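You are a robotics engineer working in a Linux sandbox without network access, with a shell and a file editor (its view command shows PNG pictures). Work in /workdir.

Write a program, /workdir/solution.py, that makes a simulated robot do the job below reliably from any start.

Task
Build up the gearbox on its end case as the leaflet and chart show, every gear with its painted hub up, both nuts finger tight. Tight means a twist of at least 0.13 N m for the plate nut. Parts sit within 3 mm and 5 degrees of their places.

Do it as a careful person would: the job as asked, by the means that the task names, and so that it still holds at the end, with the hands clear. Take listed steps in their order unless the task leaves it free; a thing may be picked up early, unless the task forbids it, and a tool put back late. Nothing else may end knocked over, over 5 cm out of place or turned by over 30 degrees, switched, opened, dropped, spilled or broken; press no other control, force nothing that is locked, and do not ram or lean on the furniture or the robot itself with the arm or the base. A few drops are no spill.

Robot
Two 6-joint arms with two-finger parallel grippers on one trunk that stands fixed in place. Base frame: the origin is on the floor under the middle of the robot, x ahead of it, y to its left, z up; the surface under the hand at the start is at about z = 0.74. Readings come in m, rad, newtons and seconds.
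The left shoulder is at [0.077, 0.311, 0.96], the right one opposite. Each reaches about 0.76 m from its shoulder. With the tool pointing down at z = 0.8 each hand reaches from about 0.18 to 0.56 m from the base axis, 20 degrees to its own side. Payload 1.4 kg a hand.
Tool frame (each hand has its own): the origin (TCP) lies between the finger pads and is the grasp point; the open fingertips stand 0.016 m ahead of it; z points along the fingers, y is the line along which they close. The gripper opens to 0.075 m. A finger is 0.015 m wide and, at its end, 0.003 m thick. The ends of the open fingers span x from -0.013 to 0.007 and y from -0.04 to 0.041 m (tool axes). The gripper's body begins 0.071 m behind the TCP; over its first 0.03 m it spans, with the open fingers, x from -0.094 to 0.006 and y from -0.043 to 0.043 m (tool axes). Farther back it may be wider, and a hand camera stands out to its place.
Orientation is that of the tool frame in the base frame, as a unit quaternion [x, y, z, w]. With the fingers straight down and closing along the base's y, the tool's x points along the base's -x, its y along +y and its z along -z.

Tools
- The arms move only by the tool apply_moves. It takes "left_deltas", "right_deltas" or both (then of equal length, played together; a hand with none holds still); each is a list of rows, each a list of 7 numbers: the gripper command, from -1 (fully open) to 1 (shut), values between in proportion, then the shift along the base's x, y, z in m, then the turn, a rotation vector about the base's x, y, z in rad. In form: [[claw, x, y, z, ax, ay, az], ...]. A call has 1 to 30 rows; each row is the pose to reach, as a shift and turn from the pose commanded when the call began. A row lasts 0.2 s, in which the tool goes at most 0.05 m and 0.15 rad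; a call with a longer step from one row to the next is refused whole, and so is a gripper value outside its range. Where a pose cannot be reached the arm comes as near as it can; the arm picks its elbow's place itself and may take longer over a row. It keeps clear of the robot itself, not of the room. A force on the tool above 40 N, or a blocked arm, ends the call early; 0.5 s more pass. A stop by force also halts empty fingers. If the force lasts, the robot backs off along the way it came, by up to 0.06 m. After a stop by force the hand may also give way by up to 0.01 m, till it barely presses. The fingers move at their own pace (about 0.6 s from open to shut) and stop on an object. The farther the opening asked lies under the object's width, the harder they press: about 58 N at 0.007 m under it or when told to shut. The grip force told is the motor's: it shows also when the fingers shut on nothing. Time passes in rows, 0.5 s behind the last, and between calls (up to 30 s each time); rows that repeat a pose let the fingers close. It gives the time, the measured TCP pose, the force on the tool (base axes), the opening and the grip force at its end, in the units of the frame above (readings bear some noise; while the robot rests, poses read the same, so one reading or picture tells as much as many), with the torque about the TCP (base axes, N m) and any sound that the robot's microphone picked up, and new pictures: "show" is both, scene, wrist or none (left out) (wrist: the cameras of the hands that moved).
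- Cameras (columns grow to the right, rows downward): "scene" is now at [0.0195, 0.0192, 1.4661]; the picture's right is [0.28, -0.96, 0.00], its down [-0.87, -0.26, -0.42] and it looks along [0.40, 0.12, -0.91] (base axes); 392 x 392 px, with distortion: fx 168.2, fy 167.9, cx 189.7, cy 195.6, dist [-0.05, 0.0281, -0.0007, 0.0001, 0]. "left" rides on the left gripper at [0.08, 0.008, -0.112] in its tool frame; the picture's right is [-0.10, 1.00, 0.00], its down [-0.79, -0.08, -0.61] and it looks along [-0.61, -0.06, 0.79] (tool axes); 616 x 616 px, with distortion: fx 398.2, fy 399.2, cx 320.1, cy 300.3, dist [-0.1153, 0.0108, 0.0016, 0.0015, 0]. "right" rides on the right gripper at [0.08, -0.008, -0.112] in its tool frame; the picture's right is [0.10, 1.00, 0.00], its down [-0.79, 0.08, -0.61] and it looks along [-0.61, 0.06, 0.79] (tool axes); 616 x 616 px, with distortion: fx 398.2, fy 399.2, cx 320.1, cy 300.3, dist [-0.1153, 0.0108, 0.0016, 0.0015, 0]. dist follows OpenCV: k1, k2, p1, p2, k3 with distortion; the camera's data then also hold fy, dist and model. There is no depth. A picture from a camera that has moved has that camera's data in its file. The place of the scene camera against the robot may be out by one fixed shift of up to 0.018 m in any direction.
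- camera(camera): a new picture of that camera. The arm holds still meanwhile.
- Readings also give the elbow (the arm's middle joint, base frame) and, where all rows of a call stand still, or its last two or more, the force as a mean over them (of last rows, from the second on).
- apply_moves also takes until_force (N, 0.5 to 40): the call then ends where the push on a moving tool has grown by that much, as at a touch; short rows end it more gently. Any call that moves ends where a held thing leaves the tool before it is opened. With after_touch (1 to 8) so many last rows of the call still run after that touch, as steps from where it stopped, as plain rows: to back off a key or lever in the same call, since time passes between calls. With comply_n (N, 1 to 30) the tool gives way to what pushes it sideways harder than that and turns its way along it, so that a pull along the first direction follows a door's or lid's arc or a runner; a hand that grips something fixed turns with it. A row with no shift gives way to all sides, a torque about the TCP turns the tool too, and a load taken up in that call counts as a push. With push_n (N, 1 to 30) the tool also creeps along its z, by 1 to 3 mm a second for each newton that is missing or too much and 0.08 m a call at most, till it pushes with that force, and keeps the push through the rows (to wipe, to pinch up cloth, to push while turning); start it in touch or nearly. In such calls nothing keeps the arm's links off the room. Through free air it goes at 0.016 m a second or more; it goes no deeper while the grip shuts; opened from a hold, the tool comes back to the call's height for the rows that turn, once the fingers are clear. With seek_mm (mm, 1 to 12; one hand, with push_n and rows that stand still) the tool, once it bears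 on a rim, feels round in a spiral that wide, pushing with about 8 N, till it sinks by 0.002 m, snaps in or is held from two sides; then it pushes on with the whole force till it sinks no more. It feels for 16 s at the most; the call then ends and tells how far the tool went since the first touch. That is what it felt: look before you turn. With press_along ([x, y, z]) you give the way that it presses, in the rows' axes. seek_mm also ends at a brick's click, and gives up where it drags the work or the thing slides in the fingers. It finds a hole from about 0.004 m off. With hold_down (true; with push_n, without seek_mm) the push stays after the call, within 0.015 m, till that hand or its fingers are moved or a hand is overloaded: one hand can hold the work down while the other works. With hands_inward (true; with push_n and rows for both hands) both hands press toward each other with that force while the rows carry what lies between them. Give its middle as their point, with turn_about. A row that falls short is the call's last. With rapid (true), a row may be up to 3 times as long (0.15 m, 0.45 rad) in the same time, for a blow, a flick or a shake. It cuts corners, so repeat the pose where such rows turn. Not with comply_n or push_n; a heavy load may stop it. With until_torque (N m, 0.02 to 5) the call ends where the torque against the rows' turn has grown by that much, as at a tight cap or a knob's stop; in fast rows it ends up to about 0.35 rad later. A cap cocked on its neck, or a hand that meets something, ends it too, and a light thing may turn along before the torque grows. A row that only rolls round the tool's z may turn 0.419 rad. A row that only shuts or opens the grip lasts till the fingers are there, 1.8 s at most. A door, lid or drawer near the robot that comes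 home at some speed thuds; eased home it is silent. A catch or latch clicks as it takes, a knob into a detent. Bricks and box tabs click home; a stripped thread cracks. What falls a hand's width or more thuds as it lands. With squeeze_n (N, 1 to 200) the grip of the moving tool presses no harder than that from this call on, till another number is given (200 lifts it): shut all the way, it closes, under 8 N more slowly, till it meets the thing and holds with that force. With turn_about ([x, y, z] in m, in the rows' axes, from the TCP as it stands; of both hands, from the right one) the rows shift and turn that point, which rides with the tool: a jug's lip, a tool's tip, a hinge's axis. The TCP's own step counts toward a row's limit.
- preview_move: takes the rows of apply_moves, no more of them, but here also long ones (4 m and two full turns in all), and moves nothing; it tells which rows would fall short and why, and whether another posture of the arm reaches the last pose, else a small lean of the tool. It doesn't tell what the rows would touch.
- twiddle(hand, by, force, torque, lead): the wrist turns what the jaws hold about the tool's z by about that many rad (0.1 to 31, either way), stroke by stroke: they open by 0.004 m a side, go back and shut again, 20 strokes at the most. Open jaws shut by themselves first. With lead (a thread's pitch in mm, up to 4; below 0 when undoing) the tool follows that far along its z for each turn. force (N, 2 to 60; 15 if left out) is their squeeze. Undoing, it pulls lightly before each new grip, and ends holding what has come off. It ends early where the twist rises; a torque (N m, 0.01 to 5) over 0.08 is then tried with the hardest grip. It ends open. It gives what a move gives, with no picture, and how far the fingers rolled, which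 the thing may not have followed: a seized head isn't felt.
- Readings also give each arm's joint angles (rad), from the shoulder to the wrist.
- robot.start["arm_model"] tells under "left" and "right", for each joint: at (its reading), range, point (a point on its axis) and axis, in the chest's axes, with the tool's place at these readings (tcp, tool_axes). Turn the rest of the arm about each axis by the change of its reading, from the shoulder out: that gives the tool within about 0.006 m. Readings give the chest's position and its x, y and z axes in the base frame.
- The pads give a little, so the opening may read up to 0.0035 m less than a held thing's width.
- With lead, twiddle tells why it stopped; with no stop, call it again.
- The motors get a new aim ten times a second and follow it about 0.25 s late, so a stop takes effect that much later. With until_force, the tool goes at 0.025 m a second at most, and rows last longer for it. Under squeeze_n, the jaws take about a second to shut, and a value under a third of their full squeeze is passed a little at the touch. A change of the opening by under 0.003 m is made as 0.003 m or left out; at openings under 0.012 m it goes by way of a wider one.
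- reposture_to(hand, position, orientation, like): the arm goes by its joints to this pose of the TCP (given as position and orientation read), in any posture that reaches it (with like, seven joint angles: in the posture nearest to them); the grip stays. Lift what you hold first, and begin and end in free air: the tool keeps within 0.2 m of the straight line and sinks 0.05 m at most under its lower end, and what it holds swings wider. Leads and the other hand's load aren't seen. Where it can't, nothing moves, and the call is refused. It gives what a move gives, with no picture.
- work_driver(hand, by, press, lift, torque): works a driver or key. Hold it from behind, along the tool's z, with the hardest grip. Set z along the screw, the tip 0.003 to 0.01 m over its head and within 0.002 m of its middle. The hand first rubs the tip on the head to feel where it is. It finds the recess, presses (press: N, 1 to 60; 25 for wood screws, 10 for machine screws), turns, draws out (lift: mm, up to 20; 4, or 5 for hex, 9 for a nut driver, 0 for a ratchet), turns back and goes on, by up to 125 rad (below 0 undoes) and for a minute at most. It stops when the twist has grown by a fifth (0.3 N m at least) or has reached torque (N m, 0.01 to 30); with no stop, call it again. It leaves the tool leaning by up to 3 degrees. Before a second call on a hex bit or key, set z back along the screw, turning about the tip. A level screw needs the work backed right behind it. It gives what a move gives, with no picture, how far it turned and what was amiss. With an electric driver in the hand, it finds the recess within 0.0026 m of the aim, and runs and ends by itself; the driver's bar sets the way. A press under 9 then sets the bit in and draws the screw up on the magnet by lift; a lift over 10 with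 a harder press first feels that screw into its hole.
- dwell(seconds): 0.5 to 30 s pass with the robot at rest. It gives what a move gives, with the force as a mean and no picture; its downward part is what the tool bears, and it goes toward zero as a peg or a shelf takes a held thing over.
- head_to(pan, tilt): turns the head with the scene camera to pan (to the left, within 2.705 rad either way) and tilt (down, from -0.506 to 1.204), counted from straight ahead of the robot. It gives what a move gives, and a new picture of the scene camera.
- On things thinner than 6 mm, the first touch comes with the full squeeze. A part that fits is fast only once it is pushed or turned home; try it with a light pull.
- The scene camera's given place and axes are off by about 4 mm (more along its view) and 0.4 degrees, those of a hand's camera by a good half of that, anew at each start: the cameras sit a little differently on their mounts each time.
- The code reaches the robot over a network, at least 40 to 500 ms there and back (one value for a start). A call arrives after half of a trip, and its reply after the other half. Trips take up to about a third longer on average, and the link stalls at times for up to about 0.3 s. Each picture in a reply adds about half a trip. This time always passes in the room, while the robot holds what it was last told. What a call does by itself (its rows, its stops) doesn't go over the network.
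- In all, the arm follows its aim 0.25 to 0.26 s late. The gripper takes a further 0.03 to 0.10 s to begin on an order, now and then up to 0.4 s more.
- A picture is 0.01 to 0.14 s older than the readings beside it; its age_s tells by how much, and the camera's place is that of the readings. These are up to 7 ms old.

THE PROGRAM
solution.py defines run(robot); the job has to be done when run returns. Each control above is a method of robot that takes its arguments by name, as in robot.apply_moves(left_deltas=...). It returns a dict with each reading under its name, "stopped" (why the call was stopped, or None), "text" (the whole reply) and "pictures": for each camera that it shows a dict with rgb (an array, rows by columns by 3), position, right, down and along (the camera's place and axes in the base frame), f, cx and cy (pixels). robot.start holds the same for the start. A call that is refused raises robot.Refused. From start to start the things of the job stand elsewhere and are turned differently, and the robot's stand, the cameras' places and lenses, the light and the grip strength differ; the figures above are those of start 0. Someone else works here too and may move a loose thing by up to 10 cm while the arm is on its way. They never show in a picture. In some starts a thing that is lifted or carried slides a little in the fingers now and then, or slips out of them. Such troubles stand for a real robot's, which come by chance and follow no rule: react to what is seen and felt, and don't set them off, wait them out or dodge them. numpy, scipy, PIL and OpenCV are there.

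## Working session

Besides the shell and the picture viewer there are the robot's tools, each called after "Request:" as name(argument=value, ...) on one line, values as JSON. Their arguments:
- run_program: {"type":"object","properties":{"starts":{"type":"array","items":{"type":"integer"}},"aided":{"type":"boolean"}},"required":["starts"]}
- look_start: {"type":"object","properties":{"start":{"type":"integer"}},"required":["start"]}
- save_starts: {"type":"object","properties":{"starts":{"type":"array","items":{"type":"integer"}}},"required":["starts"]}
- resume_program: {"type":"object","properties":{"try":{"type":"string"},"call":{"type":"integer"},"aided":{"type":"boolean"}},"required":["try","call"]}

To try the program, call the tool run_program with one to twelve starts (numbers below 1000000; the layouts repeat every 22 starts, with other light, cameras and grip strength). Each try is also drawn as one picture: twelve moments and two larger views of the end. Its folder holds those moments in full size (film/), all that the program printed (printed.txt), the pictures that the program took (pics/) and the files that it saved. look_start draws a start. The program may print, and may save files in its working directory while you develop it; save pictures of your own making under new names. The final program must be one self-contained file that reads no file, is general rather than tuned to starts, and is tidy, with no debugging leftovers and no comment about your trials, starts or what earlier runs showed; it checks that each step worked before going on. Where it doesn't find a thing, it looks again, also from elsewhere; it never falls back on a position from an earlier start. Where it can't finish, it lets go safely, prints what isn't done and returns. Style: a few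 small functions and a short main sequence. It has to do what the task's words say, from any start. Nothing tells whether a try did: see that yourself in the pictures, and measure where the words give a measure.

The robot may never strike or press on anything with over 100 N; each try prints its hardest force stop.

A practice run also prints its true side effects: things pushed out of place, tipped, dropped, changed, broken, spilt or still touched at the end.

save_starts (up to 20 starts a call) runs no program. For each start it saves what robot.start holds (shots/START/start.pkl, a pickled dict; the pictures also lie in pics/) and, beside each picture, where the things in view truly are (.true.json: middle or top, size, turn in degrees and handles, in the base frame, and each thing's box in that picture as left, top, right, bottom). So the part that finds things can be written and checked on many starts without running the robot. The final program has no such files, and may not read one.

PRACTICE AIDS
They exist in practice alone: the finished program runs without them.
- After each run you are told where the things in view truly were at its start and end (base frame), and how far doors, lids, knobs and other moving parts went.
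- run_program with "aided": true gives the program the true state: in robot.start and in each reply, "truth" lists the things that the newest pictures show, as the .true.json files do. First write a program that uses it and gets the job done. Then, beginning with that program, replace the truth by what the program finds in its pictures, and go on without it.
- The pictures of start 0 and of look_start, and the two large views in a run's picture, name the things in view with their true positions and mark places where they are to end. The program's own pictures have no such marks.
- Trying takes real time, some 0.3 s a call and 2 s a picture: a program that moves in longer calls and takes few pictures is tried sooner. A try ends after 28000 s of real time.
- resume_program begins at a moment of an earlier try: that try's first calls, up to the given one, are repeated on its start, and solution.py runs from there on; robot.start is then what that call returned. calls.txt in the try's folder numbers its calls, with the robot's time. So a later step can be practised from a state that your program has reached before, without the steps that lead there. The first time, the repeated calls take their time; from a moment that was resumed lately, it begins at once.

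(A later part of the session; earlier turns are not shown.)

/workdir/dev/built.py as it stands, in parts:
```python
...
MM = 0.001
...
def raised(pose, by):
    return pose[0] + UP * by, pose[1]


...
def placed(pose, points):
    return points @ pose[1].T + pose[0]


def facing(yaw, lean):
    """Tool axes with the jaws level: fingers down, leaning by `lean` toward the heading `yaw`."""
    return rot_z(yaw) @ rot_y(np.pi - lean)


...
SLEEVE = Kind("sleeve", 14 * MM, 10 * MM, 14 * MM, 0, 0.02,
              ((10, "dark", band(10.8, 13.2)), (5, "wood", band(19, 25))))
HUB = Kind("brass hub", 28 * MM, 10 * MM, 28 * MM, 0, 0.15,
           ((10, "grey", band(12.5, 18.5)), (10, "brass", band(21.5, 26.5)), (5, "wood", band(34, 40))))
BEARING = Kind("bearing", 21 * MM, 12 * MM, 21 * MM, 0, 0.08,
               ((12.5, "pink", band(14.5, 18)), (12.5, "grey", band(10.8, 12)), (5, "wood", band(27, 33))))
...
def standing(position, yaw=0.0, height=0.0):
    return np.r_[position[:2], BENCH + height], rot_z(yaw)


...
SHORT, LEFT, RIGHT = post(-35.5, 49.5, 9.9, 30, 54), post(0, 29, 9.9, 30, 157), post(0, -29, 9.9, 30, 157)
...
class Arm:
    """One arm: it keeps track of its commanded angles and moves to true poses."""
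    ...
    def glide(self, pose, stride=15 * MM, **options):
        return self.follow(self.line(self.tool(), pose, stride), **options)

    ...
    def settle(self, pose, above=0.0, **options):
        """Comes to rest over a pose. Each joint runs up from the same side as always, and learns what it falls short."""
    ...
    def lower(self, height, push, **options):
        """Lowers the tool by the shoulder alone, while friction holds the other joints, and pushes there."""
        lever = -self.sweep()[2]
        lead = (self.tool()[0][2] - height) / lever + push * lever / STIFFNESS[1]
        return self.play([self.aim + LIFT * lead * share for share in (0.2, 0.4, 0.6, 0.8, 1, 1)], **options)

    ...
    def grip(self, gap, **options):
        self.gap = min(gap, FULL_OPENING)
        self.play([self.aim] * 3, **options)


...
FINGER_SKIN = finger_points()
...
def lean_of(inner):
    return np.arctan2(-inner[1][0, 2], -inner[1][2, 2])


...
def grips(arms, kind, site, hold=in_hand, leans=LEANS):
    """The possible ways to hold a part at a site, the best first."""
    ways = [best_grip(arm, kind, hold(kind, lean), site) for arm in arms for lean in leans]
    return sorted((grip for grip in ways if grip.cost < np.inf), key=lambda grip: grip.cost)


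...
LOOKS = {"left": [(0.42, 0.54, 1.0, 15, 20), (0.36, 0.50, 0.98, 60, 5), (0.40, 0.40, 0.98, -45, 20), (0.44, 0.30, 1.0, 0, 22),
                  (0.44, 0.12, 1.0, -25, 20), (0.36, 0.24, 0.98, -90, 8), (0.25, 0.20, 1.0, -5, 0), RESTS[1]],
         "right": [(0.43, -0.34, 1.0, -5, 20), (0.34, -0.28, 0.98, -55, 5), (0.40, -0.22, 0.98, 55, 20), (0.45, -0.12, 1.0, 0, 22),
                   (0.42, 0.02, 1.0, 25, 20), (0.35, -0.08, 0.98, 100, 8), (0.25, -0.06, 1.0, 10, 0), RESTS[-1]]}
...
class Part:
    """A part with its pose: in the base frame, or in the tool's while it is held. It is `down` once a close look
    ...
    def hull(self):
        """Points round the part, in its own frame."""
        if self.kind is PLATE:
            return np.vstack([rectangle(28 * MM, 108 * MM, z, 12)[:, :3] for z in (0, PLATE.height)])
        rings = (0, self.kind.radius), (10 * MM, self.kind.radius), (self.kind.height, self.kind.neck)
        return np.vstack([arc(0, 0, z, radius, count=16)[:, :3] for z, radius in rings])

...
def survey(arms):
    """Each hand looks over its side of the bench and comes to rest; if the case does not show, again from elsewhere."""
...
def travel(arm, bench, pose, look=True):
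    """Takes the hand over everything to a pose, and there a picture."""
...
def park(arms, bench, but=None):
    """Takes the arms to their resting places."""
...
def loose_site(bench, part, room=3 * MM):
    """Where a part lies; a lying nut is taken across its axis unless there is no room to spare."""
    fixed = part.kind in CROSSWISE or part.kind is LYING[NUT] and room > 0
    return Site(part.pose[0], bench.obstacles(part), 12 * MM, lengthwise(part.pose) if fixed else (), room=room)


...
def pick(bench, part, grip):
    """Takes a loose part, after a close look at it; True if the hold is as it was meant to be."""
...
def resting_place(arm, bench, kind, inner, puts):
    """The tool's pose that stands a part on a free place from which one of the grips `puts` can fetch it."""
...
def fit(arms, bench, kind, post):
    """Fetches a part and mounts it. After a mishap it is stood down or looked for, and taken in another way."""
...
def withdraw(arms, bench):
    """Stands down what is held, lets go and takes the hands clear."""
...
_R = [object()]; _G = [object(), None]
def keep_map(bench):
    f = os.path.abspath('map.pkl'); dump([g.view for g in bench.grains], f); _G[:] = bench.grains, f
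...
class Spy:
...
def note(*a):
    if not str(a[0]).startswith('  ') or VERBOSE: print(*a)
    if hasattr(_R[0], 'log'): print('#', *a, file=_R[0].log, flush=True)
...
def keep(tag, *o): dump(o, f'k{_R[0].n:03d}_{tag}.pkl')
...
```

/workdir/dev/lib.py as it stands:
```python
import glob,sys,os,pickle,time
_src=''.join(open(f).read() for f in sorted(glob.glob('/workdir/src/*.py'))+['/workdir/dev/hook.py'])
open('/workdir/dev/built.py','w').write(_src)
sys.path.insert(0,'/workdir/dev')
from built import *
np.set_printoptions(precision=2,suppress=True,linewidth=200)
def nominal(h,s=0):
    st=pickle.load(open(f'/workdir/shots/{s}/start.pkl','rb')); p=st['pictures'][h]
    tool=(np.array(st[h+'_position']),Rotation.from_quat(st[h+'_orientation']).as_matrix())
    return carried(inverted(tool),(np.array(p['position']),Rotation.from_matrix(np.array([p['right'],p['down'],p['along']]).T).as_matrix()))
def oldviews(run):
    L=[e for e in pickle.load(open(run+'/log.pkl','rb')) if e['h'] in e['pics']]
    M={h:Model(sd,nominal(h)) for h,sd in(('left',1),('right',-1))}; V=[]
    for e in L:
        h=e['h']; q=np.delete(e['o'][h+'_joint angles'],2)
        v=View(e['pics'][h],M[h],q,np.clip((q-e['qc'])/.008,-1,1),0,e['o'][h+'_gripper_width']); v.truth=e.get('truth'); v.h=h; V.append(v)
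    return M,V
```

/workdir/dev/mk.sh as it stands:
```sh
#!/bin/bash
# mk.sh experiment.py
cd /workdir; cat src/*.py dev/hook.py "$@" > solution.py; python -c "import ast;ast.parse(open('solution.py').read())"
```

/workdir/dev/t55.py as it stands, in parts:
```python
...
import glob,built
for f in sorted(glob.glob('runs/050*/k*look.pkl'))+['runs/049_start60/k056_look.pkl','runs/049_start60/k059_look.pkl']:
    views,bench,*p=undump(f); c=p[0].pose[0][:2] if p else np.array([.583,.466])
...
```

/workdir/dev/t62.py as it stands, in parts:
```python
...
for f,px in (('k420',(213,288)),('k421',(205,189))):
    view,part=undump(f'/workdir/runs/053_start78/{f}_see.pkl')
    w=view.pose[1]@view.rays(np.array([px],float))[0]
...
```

Request:
resume_program(try="068_start121", call=233)

```text
start 121: the program ran to its end; ended at 759 s after 31 calls; force stops 0; side effects: none; picture: runs/069_start121/film.png
truly, at the start (base frame, m): eighteen tooth gear middle [0.688, 0.265, 0.75], turned -57.0 degrees; forty tooth gear middle [0.587, 0.542, 0.75], turned 110.0 degrees; twenty-three tooth gear middle [0.542, 0.388, 0.75], turned 175.0 degrees; spacer sleeve middle [0.717, -0.272, 0.745], turned -143.0 degrees; synchro hub middle [0.467, -0.399, 0.745], turned -83.0 degrees; twenty-three tooth gear middle [0.377, 0.277, 0.75], turned -166.0 degrees; thirty-five tooth gear middle [0.447, 0.371, 0.75], turned 94.0 degrees; spacer sleeve middle [0.356, -0.265, 0.745], turned -33.0 degrees; spacer sleeve middle [0.554, -0.418, 0.745], turned -81.0 degrees; twenty-seven tooth gear middle [0.44, 0.495, 0.75], turned 68.0 degrees; thirty-one tooth gear middle [0.596, 0.258, 0.75], turned -103.0 degrees; spacer sleeve middle [0.718, -0.21, 0.745],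 turned 89.0 degrees; synchro hub middle [0.38, 0.099, 0.745], turned 170.0 degrees; thirty-one tooth gear middle [0.668, 0.087, 0.75], turned -52.0 degrees; twenty-seven tooth gear middle [0.484, 0.276, 0.75], turned 166.0 degrees; sealed bearing middle [0.626, -0.139, 0.746], turned -108.0 degrees
truly, at the end (base frame, m): eighteen tooth gear middle [0.5, 0.089, 0.78], turned -57.0 degrees; forty tooth gear middle [0.5, 0.031, 0.78], turned 84.0 degrees; twenty-three tooth gear middle [0.465, 0.109, 0.78], turned 146.0 degrees; spacer sleeve middle [0.5, 0.089, 0.825], turned -74.0 degrees; synchro hub middle [0.5, 0.03, 0.795], turned -60.0 degrees; twenty-three tooth gear middle [0.5, 0.089, 0.81], turned -167.0 degrees; thirty-five tooth gear middle [0.5, 0.031, 0.81], turned 80.0 degrees; spacer sleeve middle [0.5, 0.089, 0.795], turned 14.0 degrees; twenty-seven tooth gear middle [0.5, 0.089, 0.84], turned 16.0 degrees; thirty-one tooth gear middle [0.5, 0.03, 0.84], turned -105.0 degrees; spacer sleeve middle [0.718, -0.21, 0.745], turned 89.0 degrees; synchro hub middle [0.5, 0.03, 0.855], turned -12.0 degrees; thirty-one tooth gear middle [0.668, 0.087, 0.75], turned -52.0 degrees; twenty-seven tooth gear middle [0.484, 0.276, 0.75], turned 166.0 degrees; sealed bearing middle [0.626, -0.139, 0.746], turned -108.0 degrees; sealed bearing middle [0.458, -0.257, 0.746], turned 148.0 degrees
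built 12 t 759.1
```

```bash
cd /workdir && cat > dev/e16.py <<'E'
def tip(arm,bench,lean,kind,proper):
    R=facing(0,lean).T; hull=placed(proper,Part(kind,proper).hull())@R
    floor=min(hull[:,2].min(),(FINGER_SKIN@R)[:,2].min()-2*MM); inner=(R@[hull[:,0].mean(),0,floor],R)
    low=resting_place(arm,bench,replace(kind,radius=35*MM),inner,())
    travel(arm,bench,raised(low,25*MM),look=False); arm.settle(low,12*MM); arm.lower(low[0][2],1)
    arm.held=None; arm.grip(arm.opening+14*MM); arm.glide(raised(low,60*MM),look=True); keep('see',arm.view,Part(kind,standing(low[0])))
def run(robot):
    robot=_R[0]=Spy(robot)
    arms=[Arm(robot,h) for h in LOOKS]
    bench=survey(arms); keep_map(bench)
    for kind,post in ((SLEEVE,LEFT),(HUB,RIGHT),(BEARING,LEFT)):
      try:
        while True:
            ways=[(g,p) for p in bench.parts if p.kind is kind for g in grips(arms,kind,loose_site(bench,p))]
            take,part=min(ways,key=lambda w:w[0].cost-20*lean_of(w[0].inner)); arm=take.arm
            park(arms,bench,but=arm)
            pick(bench,part,take)
            if arm.held: break
        note('TIP',kind.name,np.degrees(lean_of(take.inner)))
        tip(arm,bench,max(-.58,lean_of(take.inner)-np.pi/2),kind,arm.held.pose)
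        note('READY',robot.n); keep('state',arms,bench)
        others=[p for p in bench.parts if p.kind is kind]
        global choices; old=choices
        choices=lambda *a:(w for w in old(*a) if w[1] not in others)
        fit(arms,bench,kind,post); note('DONE',robot.n); choices=old
      except Exception: note(traceback.format_exc())
    withdraw(arms,bench)
E
dev/mk.sh dev/e16.py
```

```text
(no output)
```

Request:
run_program(starts=[1,4,7], aided=true)

```text
start 1: the program ran to its end; ended at 367 s after 129 calls; force stops 0; side effects: none; picture: runs/070_start1/film.png
truly, at the start (base frame, m): forty tooth gear middle [0.624, 0.552, 0.75], turned -16.0 degrees; twenty-three tooth gear middle [0.475, 0.555, 0.75], turned 100.0 degrees; spacer sleeve middle [0.714, -0.192, 0.745], turned 141.0 degrees; synchro hub middle [0.494, -0.241, 0.745], turned 75.0 degrees; twenty-three tooth gear middle [0.369, 0.268, 0.75], turned 17.0 degrees; thirty-five tooth gear middle [0.373, 0.4, 0.75], turned 39.0 degrees; spacer sleeve middle [0.376, -0.207, 0.745], turned -38.0 degrees; spacer sleeve middle [0.569, -0.254, 0.745], turned -171.0 degrees; twenty-seven tooth gear middle [0.387, 0.526, 0.75], turned -144.0 degrees; thirty-one tooth gear middle [0.479, 0.413, 0.75], turned 104.0 degrees; spacer sleeve middle [0.594, -0.148, 0.745], turned 4.0 degrees; synchro hub middle [0.424, -0.426, 0.745], turned 41.0 degrees; thirty-one tooth gear middle [0.592, 0.335, 0.75], turned 85.0 degrees; twenty-seven tooth gear middle [0.5, 0.327, 0.75], turned 175.0 degrees; sealed bearing middle [0.358, -0.088, 0.746], turned 63.0 degrees; bearing plate middle [0.537, -0.067, 0.745], turned 10.0 degrees
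truly, at the end (base frame, m): eighteen tooth gear middle [0.58, 0.442, 0.75], turned -43.0 degrees; forty tooth gear middle [0.624, 0.552, 0.75], turned -16.0 degrees; twenty-three tooth gear middle [0.475, 0.555, 0.75], turned 100.0 degrees; spacer sleeve middle [0.714, -0.192, 0.745], turned 141.0 degrees; synchro hub middle [0.5, 0.081, 0.775], turned 82.0 degrees; twenty-three tooth gear middle [0.369, 0.268, 0.75], turned 17.0 degrees; thirty-five tooth gear middle [0.373, 0.4, 0.75], turned 39.0 degrees; spacer sleeve middle [0.382, 0.096, 0.745], turned -13.0 degrees; spacer sleeve middle [0.569, -0.254, 0.745], turned -171.0 degrees; twenty-seven tooth gear middle [0.387, 0.526, 0.75], turned -144.0 degrees; thirty-one tooth gear middle [0.479, 0.413, 0.75], turned 104.0 degrees; spacer sleeve middle [0.594, -0.148, 0.745], turned 4.0 degrees; synchro hub middle [0.424, -0.426, 0.745], turned 41.0 degrees; thirty-one tooth gear middle [0.592, 0.335, 0.75], turned 85.0 degrees; twenty-seven tooth gear middle [0.5, 0.327, 0.75], turned 175.0 degrees; sealed bearing middle [0.358, -0.088, 0.746], turned 63.0 degrees
TIP sleeve 51.000000000000014
Traceback (most recent call last):
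  File "solution.py", line 2049, in run
    tip(arm,bench,max(-.58,lean_of(take.inner)-np.pi/2),kind,arm.held.pose)
    ~~~^^^^^^^^^^^^^^^^^^^^^^^^^^^^^^^^^^^^^^^^^^^^^^^^^^^^^^^^^^^^^^^^^^^^
  File "solution.py", line 2033, in tip
    low=resting_place(arm,bench,replace(kind,radius=35*MM),inner,())
  File "solution.py", line 1626, in resting_place
    raise Trouble(f"there is no place for the {kind.name}")
<run_path>.Trouble: there is no place for the sleeve

TIP brass hub 51.000000000000014
READY 40
Trying again: the brass hub is not where it seemed to be
Trying again: the brass hub is not where it seemed to be
Trying again: the brass hub is not where it seemed to be
Trying again: the brass hub is not where it seemed to be
DONE 120
TIP bearing 51.000000000000014
Traceback (most recent call last):
  File "solution.py", line 2049, in run
    tip(arm,bench,max(-.58,lean_of(take.inner)-np.pi/2),kind,arm.held.pose)
    ~~~^^^^^^^^^^^^^^^^^^^^^^^^^^^^^^^^^^^^^^^^^^^^^^^^^^^^^^^^^^^^^^^^^^^^
  File "solution.py", line 2033, in tip
    low=resting_place(arm,bench,replace(kind,radius=35*MM),inner,())
  File "solution.py", line 1626, in resting_place
    raise Trouble(f"there is no place for the {kind.name}")
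<run_path>.Trouble: there is no place for the bearing

start 4: the program ran to its end; ended at 248 s after 89 calls; force stops 0; side effects: none; picture: runs/070_start4/film.png
truly, at the start (base frame, m): eighteen tooth gear middle [0.67, 0.36, 0.75], turned 179.0 degrees; forty tooth gear middle [0.593, 0.623, 0.75], turned 120.0 degrees; twenty-three tooth gear middle [0.403, 0.645, 0.75], turned -18.0 degrees; spacer sleeve middle [0.306, 0.113, 0.745], turned 47.0 degrees; synchro hub middle [0.542, -0.314, 0.745], turned -178.0 degrees; twenty-three tooth gear middle [0.3, 0.371, 0.75], turned 53.0 degrees; thirty-five tooth gear middle [0.334, 0.507, 0.75], turned 138.0 degrees; spacer sleeve middle [0.645, 0.056, 0.745], turned -82.0 degrees; spacer sleeve middle [0.517, -0.2, 0.745], turned -11.0 degrees; twenty-seven tooth gear middle [0.324, 0.642, 0.75], turned 81.0 degrees; thirty-one tooth gear middle [0.451, 0.489, 0.75], turned 84.0 degrees; spacer sleeve middle [0.378, -0.09, 0.745], turned -139.0 degrees; synchro hub middle [0.314, -0.201, 0.745], turned -173.0 degrees; thirty-one tooth gear middle [0.594, 0.247, 0.75], turned 168.0 degrees; twenty-seven tooth gear middle [0.501, 0.388, 0.75], turned -104.0 degrees; sealed bearing middle [0.342, -0.28, 0.746], turned -89.0 degrees
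truly, at the end (base frame, m): 
TIP sleeve 51.000000000000014
  ! 27 stopped in row 5 (left hand): the held thing left the tool; the commanded pose is now the 
Traceback (most recent call last):
  File "solution.py", line 2049, in run
    tip(arm,bench,max(-.58,lean_of(take.inner)-np.pi/2),kind,arm.held.pose)
    ~~~^^^^^^^^^^^^^^^^^^^^^^^^^^^^^^^^^^^^^^^^^^^^^^^^^^^^^^^^^^^^^^^^^^^^
  File "solution.py", line 2034, in tip
    travel(arm,bench,raised(low,25*MM),look=False); arm.settle(low,12*MM); arm.lower(low[0][2],1)
    ~~~~~~^^^^^^^^^^^^^^^^^^^^^^^^^^^^^^^^^^^^^^^^
  File "solution.py", line 1401, in travel
    check_grip(arm)
    ~~~~~~~~~~^^^^^
  File "solution.py", line 1415, in check_grip
    raise Trouble(f"the {kind.name} slipped out")
<run_path>.Trouble: the sleeve slipped out

TIP brass hub 51.000000000000014
  ! 39 stopped in row 6 (right hand): the held thing left the tool; the commanded pose is now the
Traceback (most recent call last):
  File "solution.py", line 2049, in run
    tip(arm,bench,max(-.58,lean_of(take.inner)-np.pi/2),kind,arm.held.pose)
    ~~~^^^^^^^^^^^^^^^^^^^^^^^^^^^^^^^^^^^^^^^^^^^^^^^^^^^^^^^^^^^^^^^^^^^^
  File "solution.py", line 2034, in tip
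    travel(arm,bench,raised(low,25*MM),look=False); arm.settle(low,12*MM); arm.lower(low[0][2],1)
    ~~~~~~^^^^^^^^^^^^^^^^^^^^^^^^^^^^^^^^^^^^^^^^
  File "solution.py", line 1401, in travel
    check_grip(arm)
    ~~~~~~~~~~^^^^^
  File "solution.py", line 1415, in check_grip
    raise Trouble(f"the {kind.name} slipped out")
<run_path>.Trouble: the brass hub slipped out

TIP bearing 51.000000000000014
READY 55
DONE 88

start 7: the program ran to its end; ended at 1275 s after 432 calls; force stops 1, the hardest at 40 N; side effects: none; picture: runs/070_start7/film.png
truly, at the start (base frame, m): eighteen tooth gear middle [0.625, 0.402, 0.75], turned 149.0 degrees; forty tooth gear middle [0.633, 0.612, 0.75], turned 158.0 degrees; twenty-three tooth gear middle [0.512, 0.587, 0.75], turned -38.0 degrees; spacer sleeve middle [0.378, 0.188, 0.745], turned -80.0 degrees; twenty-three tooth gear middle [0.447, 0.35, 0.75], turned -11.0 degrees; thirty-five tooth gear middle [0.417, 0.458, 0.75], turned 11.0 degrees; spacer sleeve middle [0.373, 0.053, 0.745], turned 117.0 degrees; spacer sleeve middle [0.354, -0.218, 0.745], turned -139.0 degrees; twenty-seven tooth gear middle [0.366, 0.575, 0.75], turned 92.0 degrees; thirty-one tooth gear middle [0.544, 0.448, 0.75], turned 100.0 degrees; spacer sleeve middle [0.396, -0.125, 0.745], turned -115.0 degrees; synchro hub middle [0.711, 0.093, 0.745], turned 132.0 degrees; thirty-one tooth gear middle [0.653, 0.292, 0.75], turned 120.0 degrees; twenty-seven tooth gear middle [0.543, 0.341, 0.75], turned 164.0 degrees; sealed bearing middle [0.33, -0.144, 0.746], turned 98.0 degrees; sealed bearing middle [0.422, -0.027, 0.746], turned -133.0 degrees
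truly, at the end (base frame, m): eighteen tooth gear middle [0.625, 0.402, 0.75], turned 149.0 degrees; forty tooth gear middle [0.633, 0.612, 0.75], turned 158.0 degrees; twenty-three tooth gear middle [0.512, 0.587, 0.75], turned -38.0 degrees; spacer sleeve middle [0.379, -0.298, 0.754], turned -150.0 degrees; synchro hub middle [0.449, -0.176, 0.745], turned -129.0 degrees; twenty-three tooth gear middle [0.447, 0.35, 0.75], turned -11.0 degrees; thirty-five tooth gear middle [0.417, 0.458, 0.75], turned 11.0 degrees; spacer sleeve middle [0.354, -0.218, 0.745], turned -139.0 degrees; twenty-seven tooth gear middle [0.366, 0.575, 0.75], turned 92.0 degrees; thirty-one tooth gear middle [0.544, 0.448, 0.75], turned 100.0 degrees; spacer sleeve middle [0.396, -0.125, 0.745], turned -115.0 degrees; synchro hub middle [0.711, 0.093, 0.745], turned 132.0 degrees; thirty-one tooth gear middle [0.653, 0.292, 0.75], turned 120.0 degrees; twenty-seven tooth gear middle [0.543, 0.341, 0.75], turned 164.0 degrees; sealed bearing middle [0.331, -0.143, 0.746], turned 98.0 degrees; sealed bearing middle [0.422, -0.027, 0.746], turned -133.0 degrees
TIP sleeve 51.000000000000014
READY 31
Trying again: the sleeve is not where it seemed to be
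  ! 54 stopped in row 24 (left hand): the force on the tool passed its limit at 40 N (the reading
Trying again: the left arm was stopped on its way
Trying again: the sleeve is not where it seemed to be
Trying again: the sleeve is not where it seemed to be
Trying again: the sleeve is not where it seemed to be
DONE 109
TIP brass hub 51.000000000000014
READY 124
Trying again: the brass hub is not where it seemed to be
Trying again: the brass hub is not where it seemed to be
Trying again: the brass hub is not where it seemed to be
Trying again: the brass hub is not where it seemed to be
Trying again: the brass hub is not where it seemed to be
Trying again: the brass hub is not where it seemed to be
Trying again: the brass hub is not where it seemed to be
Trying again: the brass hub is not where it seemed to be
Traceback (most recent call last):
  File "solution.py", line 2054, in run
    fit(arms,bench,kind,post); note('DONE',robot.n); choices=old
    ~~~^^^^^^^^^^^^^^^^^^^^^^
  File "solution.py", line 1947, in fit
    raise Stuck(f"the {kind.name} cannot be brought to its place")
<run_path>.Stuck: the brass hub cannot be brought to its place

TIP bearing 51.000000000000014
Traceback (most recent call last):
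  File "solution.py", line 2049, in run
    tip(arm,bench,max(-.58,lean_of(take.inner)-np.pi/2),kind,arm.held.pose)
    ~~~^^^^^^^^^^^^^^^^^^^^^^^^^^^^^^^^^^^^^^^^^^^^^^^^^^^^^^^^^^^^^^^^^^^^
  File "solution.py", line 2033, in tip
    low=resting_place(arm,bench,replace(kind,radius=35*MM),inner,())
  File "solution.py", line 1626, in resting_place
    raise Trouble(f"there is no place for the {kind.name}")
<run_path>.Trouble: there is no place for the bearing
```

```bash
cd /workdir && for s in 7 1 4; do echo == $s; grep -E "^# (TIP|READY|DONE|Try|  >|   (see|found (lying )?(sleeve|brass|bear)|stand|down))|stopped" runs/070_start$s/log.txt | awk '/TIP/{f=1} f' | head -${N:-62} | cut -c1-130; N=34; done; ls runs/070_start*/k*see.pkl | tr '\n' ' ' | sed 's/runs.070_start//g; s/_see.pkl//g'
```

```text
== 7
# TIP sleeve 51.000000000000014
# READY 31
#    found sleeve 0.31 [583.4 588.4 740. ]
#    found lying sleeve 0.23 [418.1 295.6 740. ]
#    found sleeve 0.38 [470.   23.1 740. ]
#    found lying sleeve 0.34 [679.4 120.6 740. ]
#   > sleeve right False cost 1.5 [48.  90.7] [470.   23.1]
#    see 0.45 None None
#    see 0.72 None None
# Trying again: the sleeve is not where it seemed to be
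#    found lying sleeve 0.43 [675.7  84.4 740. ]
#    found sleeve 0.41 [428.6 417.6 740. ]
#   > sleeve left False cost 2.7 [ 46.  -11.8] [675.7  84.4]
54 173.8 apply_moves {'left_deltas': 25, 'show': 'wrist'} stopped in row 24 (left hand): the force on the tool passed its limit at
# Trying again: the left arm was stopped on its way
#    found sleeve 0.43 [ 723.8 -225.3  740. ]
#    found lying sleeve 0.39 [673.3  96.8 740. ]
#   > sleeve right False cost 1.4 [44.   6.4] [ 723.8 -225.3]
#    see 0.45 None None
#    see 0.72 None None
# Trying again: the sleeve is not where it seemed to be
#    found lying sleeve 0.42 [681.9  73.2 740. ]
#    found sleeve 0.42 [650.4 252.5 740. ]
#   > sleeve left False cost 4.5 [47.5 -5. ] [681.9  73.2]
#    see 0.45 None None
#    see 0.72 None None
# Trying again: the sleeve is not where it seemed to be
#    found lying sleeve 0.45 [ 525.7 -285.7  740. ]
#    found sleeve 0.43 [422.4 416.3 740. ]
#   > sleeve right False cost 0.8 [ 40.  -50.7] [ 525.7 -285.7]
#    see 0.51 sleeve [  9.6 -14.6  -1.    0.    0.   -0. ]
#    see 0.72 None None
#   > sleeve right False cost 3.8 [ 41.5 -45. ] [ 535.3 -300.3]
#    see 0.45 None None
#    see 0.72 None None
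# Trying again: the sleeve is not where it seemed to be
#    found lying sleeve 0.40 [698.1  63.1 740. ]
#    found sleeve 0.37 [450.4  22.9 740. ]
#    found sleeve 0.65 [ 355.4 -215.3  740. ]
#    found sleeve 0.61 [ 384.3 -299.   740. ]
#    found lying sleeve 0.28 [ 592.1 -146.8  740. ]
#    found lying sleeve 0.27 [ 365.4 -213.1  740. ]
#    found sleeve 0.26 [ 382.6 -423.8  740. ]
#    found lying sleeve 0.23 [ 393.  -296.4  740. ]
#    found lying sleeve 0.23 [ 345.9 -224.   740. ]
#    found sleeve 0.21 [ 397.2 -123.7  740. ]
#    found sleeve 0.62 [ 396.1 -123.   740. ]
#    found sleeve 0.59 [372.   55.3 740. ]
#    found lying sleeve 0.48 [686.9 128.1 740. ]
#    found lying sleeve 0.37 [674.5 109.5 740. ]
#   > sleeve left True cost 1.5 [ 25.  -38.1] [372.   55.3]
#    see 0.93 sleeve [ 1.1  0.2  0.4 -0.  -0.   0. ]
#    down [-0.4 -2.3 -0.2  0.5  7.3 -2. ] width 26.4 [-1.9, 1.7, 0.4]
# DONE 109
#    see 0.96 brass hub [ 0.2 -1.2  0.8 -0.  -0.   0. ]
#    down [-0.3 -0.4 -1.5  3.2  4.3 -1.8] width 55.2 [-2.3, -0.2, 2.2]
# TIP brass hub 51.000000000000014
# READY 124
#    found lying brass hub 0.33 [591.9 415.6 740. ]
#    found brass hub 0.04 [657.8 406.5 740. ]
#    found lying brass hub 0.40 [620.6 331.8 740. ]
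#    found brass hub 0.05 [501.2  20.  740. ]
== 1
# TIP sleeve 51.000000000000014
#    see 0.79 brass hub [ 3.3  1.7  2.6  0.  -0.  -0.4]
#    down [ 0.2  2.1 -1.1  1.   3.   5.5] width 54.7 [-2.7, 0.0, 2.9]
# TIP brass hub 51.000000000000014
# READY 40
#    stand sleeve [368.4 104.2 753.2] [ 50.9 -32.4]
#    found lying brass hub 0.41 [716.9 126.9 740. ]
#    found brass hub 0.05 [605.3 458.4 740. ]
#   > brass hub left False cost 3.5 [47.5  0.2] [716.9 126.9]
#    see 0.45 None None
#    see 0.72 None None
# Trying again: the brass hub is not where it seemed to be
#    found lying brass hub 0.36 [549.9 418.  740. ]
#    found brass hub 0.08 [592.1 474.9 740. ]
#   > brass hub left True cost 1.7 [25. 21.] [549.9 418. ]
#    see 0.45 None None
#    see 0.72 None None
# Trying again: the brass hub is not where it seemed to be
#    found lying brass hub 0.51 [350.2 -44.7 740. ]
#    found brass hub 0.04 [372.  125.3 740. ]
#   > brass hub left False cost 0.1 [ 25.  -64.9] [350.2 -44.7]
#    see 0.45 None None
#    see 0.72 None None
# Trying again: the brass hub is not where it seemed to be
#    found lying brass hub 0.43 [ 388.6 -289.   740. ]
#    found brass hub 0.29 [ 386.7 -283.9  740. ]
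#   > brass hub right False cost 0.1 [30.   1.9] [ 388.6 -289. ]
#    see 0.45 None None
#    see 0.90 lying brass hub [ -12.2   14.5   -6.1  227.7  -72.9 2158.3]
#   > brass hub right False cost 1.7 [ 48.  304.3] [ 376.4 -274.5]
#    down [-0.3  0.7 -1.3  4.2  3.2 -1.1] width 54.5 [0.5, 0.2, 0.2]
#    stand brass hub [ 378.  -202.8  761. ] [-31.5 -42.4]
#   > brass hub right False cost 0.1 [20.  17.1] [ 376.4 -202.6]
#    see 0.90 brass hub [ 2.7  0.1 -1.   0.  -0.  -0.2]
== 4
# TIP sleeve 51.000000000000014
27 85.7 apply_moves {'left_deltas': 9, 'show': 'none'} stopped in row 5 (left hand): the held thing left the tool; the commanded p
#    see 0.90 brass hub [-0.8  0.1 -2.  -0.   0.   0.4]
#    down [ 2.   1.   0.7  1.4 -5.8  4.3] width 55.0 [-2.1, 0.1, 3.4]
# TIP brass hub 51.000000000000014
39 111.8 apply_moves {'right_deltas': 27, 'show': 'none'} stopped in row 6 (right hand): the held thing left the tool; the command
#    see 0.84 bearing [ 1.6  1.5 -0.2 -0.  -0.   0.1]
#    down [-0.2 -0.9 -1.   1.6  3.7  1.9] width 40.1 [-2.5, 2.3, 2.5]
# TIP bearing 51.000000000000014
# READY 55
#    found lying bearing 0.54 [321.5 -44.5 740. ]
#    found bearing 0.06 [324.3 -42.4 740. ]
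#    found brass hub 0.64 [ 530.1 -319.4  740. ]
#    found lying brass hub 0.46 [ 520.5 -312.7  740. ]
#    found sleeve 0.46 [ 728.9 -340.2  740. ]
#    found lying sleeve 0.45 [629.5 -10.6 740. ]
#   > bearing left True cost 1.8 [ 30.  -52.8] [321.5 -44.5]
#    see 0.45 None None
#    see 0.90 lying bearing [  -0.8   -1.2   -4.5   78.5 -185.5  774. ]
#   > bearing left False cost 1.7 [ 40.  224.5] [320.7 -45.7]
#    down [  1.4   0.   -1.4   2.1 -13.   -3.7] width 40.5 [0.2, 0.0, 0.3]
#    stand bearing [298.9  46.2 761.9] [ -31.5 -106.2]
#   > bearing left True cost 1.8 [ 30.  -53.8] [298.8  50.2]
#    see 0.92 bearing [ 1.4 -0.4 -0.2 -0.  -0.   0. ]
#    down [-1.3 -0.9 -0.3 -0.9  7.3  0.4] width 40.7 [-2.2, 1.4, 0.7]
# DONE 88
1/k021 1/k031 1/k040 1/k054 1/k063 1/k066 1/k072 1/k073 1/k083 1/k096 1/k097 1/k106 1/k121 4/k021 4/k033 4/k045 4/k055 4/k064 4/k065 4/k075 7/k021 7/k031 7/k048 7/k068 7/k074 7/k086 7/k087 7/k098 7/k113 7/k124 7/k138 7/k141 7/k150 7/k159 7/k171 7/k177 7/k186 7/k189 7/k204 7/k205 7/k218 7/k228 7/k238 7/k248 7/k258 7/k268 7/k278 7/k288 7/k298 7/k308 7/k318 7/k328 7/k338 7/k348 7/k358 7/k369 7/k379 7/k389 7/k399 7/k409 7/k417 
```

```bash
cd /workdir && grep -E "^# (TIP|READY|DONE|Try|  >|   (found (lying )?(brass)|stand|down))|stopped" runs/070_start7/log.txt | awk '/TIP brass/{f=1} f' | head -44 | cut -c1-110; grep -B6 -A3 "^54 " runs/070_start7/log.txt | cut -c1-420; ls runs/070_start7/pics | sed -n '20,32p' | tr '\n' ' '; ls runs/070_start*/k*look.pkl | tr '\n' ' ' | sed 's/runs.070_start//g; s/_look.pkl//g'
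```

```text
# TIP brass hub 51.000000000000014
# READY 124
#    found lying brass hub 0.33 [591.9 415.6 740. ]
#    found brass hub 0.04 [657.8 406.5 740. ]
#    found lying brass hub 0.40 [620.6 331.8 740. ]
#    found brass hub 0.05 [501.2  20.  740. ]
#   > brass hub left True cost 2.2 [ 25.  -34.2] [620.6 331.8]
# Trying again: the brass hub is not where it seemed to be
#    found lying brass hub 0.46 [678.1 124.4 740. ]
#    found brass hub 0.04 [308.8 318.4 740. ]
#   > brass hub left False cost 0.8 [ 40.  -23.4] [678.1 124.4]
# Trying again: the brass hub is not where it seemed to be
#    found lying brass hub 0.44 [669.4 100.6 740. ]
#    found brass hub 0.28 [ 431.8 -245.4  740. ]
#   > brass hub left False cost 0.5 [ 41.5 -25.6] [669.4 100.6]
# Trying again: the brass hub is not where it seemed to be
#    found lying brass hub 0.50 [673.2  80.6 740. ]
#    found brass hub 0.20 [ 430.5 -239.8  740. ]
#   > brass hub left False cost 2.2 [ 40.  -12.2] [673.2  80.6]
# Trying again: the brass hub is not where it seemed to be
#    found lying brass hub 0.45 [ 335.6 -106.9  740. ]
#    found brass hub 0.21 [ 430.7 -239.8  740. ]
#   > brass hub right False cost 0.1 [20.  57.5] [ 335.6 -106.9]
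# Trying again: the brass hub is not where it seemed to be
#    found lying brass hub 0.48 [677.5  55.9 740. ]
#    found brass hub 0.06 [637.1 252.6 740. ]
#   > brass hub left False cost 4.5 [ 44.5 -14.1] [677.5  55.9]
# Trying again: the brass hub is not where it seemed to be
#    found lying brass hub 0.39 [699.4 186.9 740. ]
#    found brass hub 0.24 [ 431.8 -245.5  740. ]
#   > brass hub left False cost 4.7 [41.5 12.5] [699.4 186.9]
# Trying again: the brass hub is not where it seemed to be
#    found lying brass hub 0.39 [671.9 113.1 740. ]
#    found brass hub 0.26 [ 431.8 -236.7  740. ]
#   > brass hub left False cost 1.1 [ 37.  -24.5] [671.9 113.1]
# Trying again: the brass hub is not where it seemed to be
#    found lying brass hub 0.35 [ 433.9 -263.8  740. ]
#    found brass hub 0.22 [ 431.2 -245.2  740. ]
#    found lying brass hub 0.36 [ 440.  -213.5  740. ]
#    found brass hub 0.21 [ 431.5 -237.6  740. ]
#   > brass hub right False cost 0.5 [ 0.  12.8] [ 440.  -213.5]
#   > brass hub right False cost 1.9 [ 48.  296.2] [ 428.9 -224. ]
#    down [-0.2  1.4 -1.9  8.9  2.9  0. ] width 55.0 [0.6, -0.4, 2.0]
#    stand brass hub [ 376.  -378.3  761. ] [-31.5 -73.4]
#   > sleeve left False cost 2.7 [ 46.  -11.8] [675.7  84.4]
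#   room 20
51 165.7 apply_moves {'right_deltas': 12, 'show': 'none'} None []
52 166.9 apply_moves {'left_deltas': 2, 'show': 'none'} None []
53 167.9 reposture_to {'hand': 'left', 'position': [0.2614589363851722, 0.5215368349228221, 1.0001933963463396], 'like': [-0.7542879737593229, 0.1716411253526793, 0.0, 1.5488861732422012, 1.353272309794048, 1.5455362707322147, -0.6810599712208018], 'orientation': [-0.03615414183364955, 0.9986917447545219, 0.012776510758616248, 0.03382953975856498]} None []
#   room 4
54 173.8 apply_moves {'left_deltas': 25, 'show': 'wrist'} stopped in row 24 (left hand): the force on the tool passed its limit at 40 N (the readings are from after the stop); the commanded pose is now the measured one ['stopped in row 24 (left hand): the force on the tool passed its limit at 40 N (the readings are from after the stop); the commanded pose is now the measured one']
# Trying again: the left arm was stopped on its way
55 175.6 apply_moves {'left_deltas': 4, 'show': 'none'} None []
56 176.7 reposture_to {'hand': 'left', 'position': [0.6405033526324811, 0.08695898451119059, 0.9266049661735628], 'like': [0.3731550651154538, 1.1207565825558838, 0.0, 0.4268514758576615, 0.9128625109763103, 1.6743640851309525, 0.0903094414337631], 'orientation': [0.1155622336226403, 0.934343269074284, -0.02912466728265834, 0.3358567841378237]} None []
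014_left.png 015_left.json 015_left.png 017_right.json 017_right.png 018_right.json 018_right.png 019_right.json 019_right.png 021_right.json 021_right.png 022_right.json 022_right.png 1/k053 1/k062 1/k065 1/k071 1/k105 4/k060 7/k036 7/k044 7/k050 7/k064 7/k070 7/k082 7/k089 7/k091 7/k097 7/k129 7/k137 7/k140 7/k149 7/k158 7/k167 7/k173 7/k185 7/k188 7/k191 7/k200 
```

```bash
cd /workdir && python dev/ov.py 3 280 1 runs/070_start7/k074_see.pkl runs/070_start7/k141_see.pkl runs/070_start7/k086_see.pkl runs/070_start7/k204_see.pkl runs/070_start4/k064_see.pkl runs/070_start7/k138_see.pkl; grep -E "^# (TIP|READY|DONE|Try|  >|   (see|found (lying )?(brass)|stand|down))|stopped" runs/070_start7/log.txt | awk '/stand brass hub/{f=1} f' | head -12 | cut -c1-110
```

```text
#    stand brass hub [ 376.  -378.3  761. ] [-31.5 -73.4]
#   > brass hub right False cost 0.1 [ 20.  -13.4] [ 374.7 -374.7]
#    see 0.96 brass hub [ 0.8 -0.2 -0.1 -0.  -0.  -0. ]
#    down [-1.1  2.9 -0.5  7.3  5.1  3.8] width 54.7 [-2.9, 0.2, 1.3]
#    stand brass hub [ 446.3 -176.3  756.4] [19.6 17.8]
#   > brass hub right False cost 0.1 [20.  17.9] [ 448.7 -174.7]
#    see 0.91 brass hub [-0.6 -0.4 -0.2  0.   0.   0. ]
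#    down [-0.2 -0.3 -0.5  2.5  5.6 -0.6] width 54.7 [-3.1, -1.9, 1.8]
#    stand brass hub [ 447.7 -175.8  756.4] [19.7 17.8]
#   > brass hub right False cost 0.1 [20. 18.] [ 449.2 -173.8]
#    see 0.94 brass hub [ 0.5 -1.3 -0.4  0.   0.  -0. ]
#    down [-0.4  1.5  0.2  3.9  4.3  3.1] width 54.7 [-3.1, -1.9, 1.6]
```

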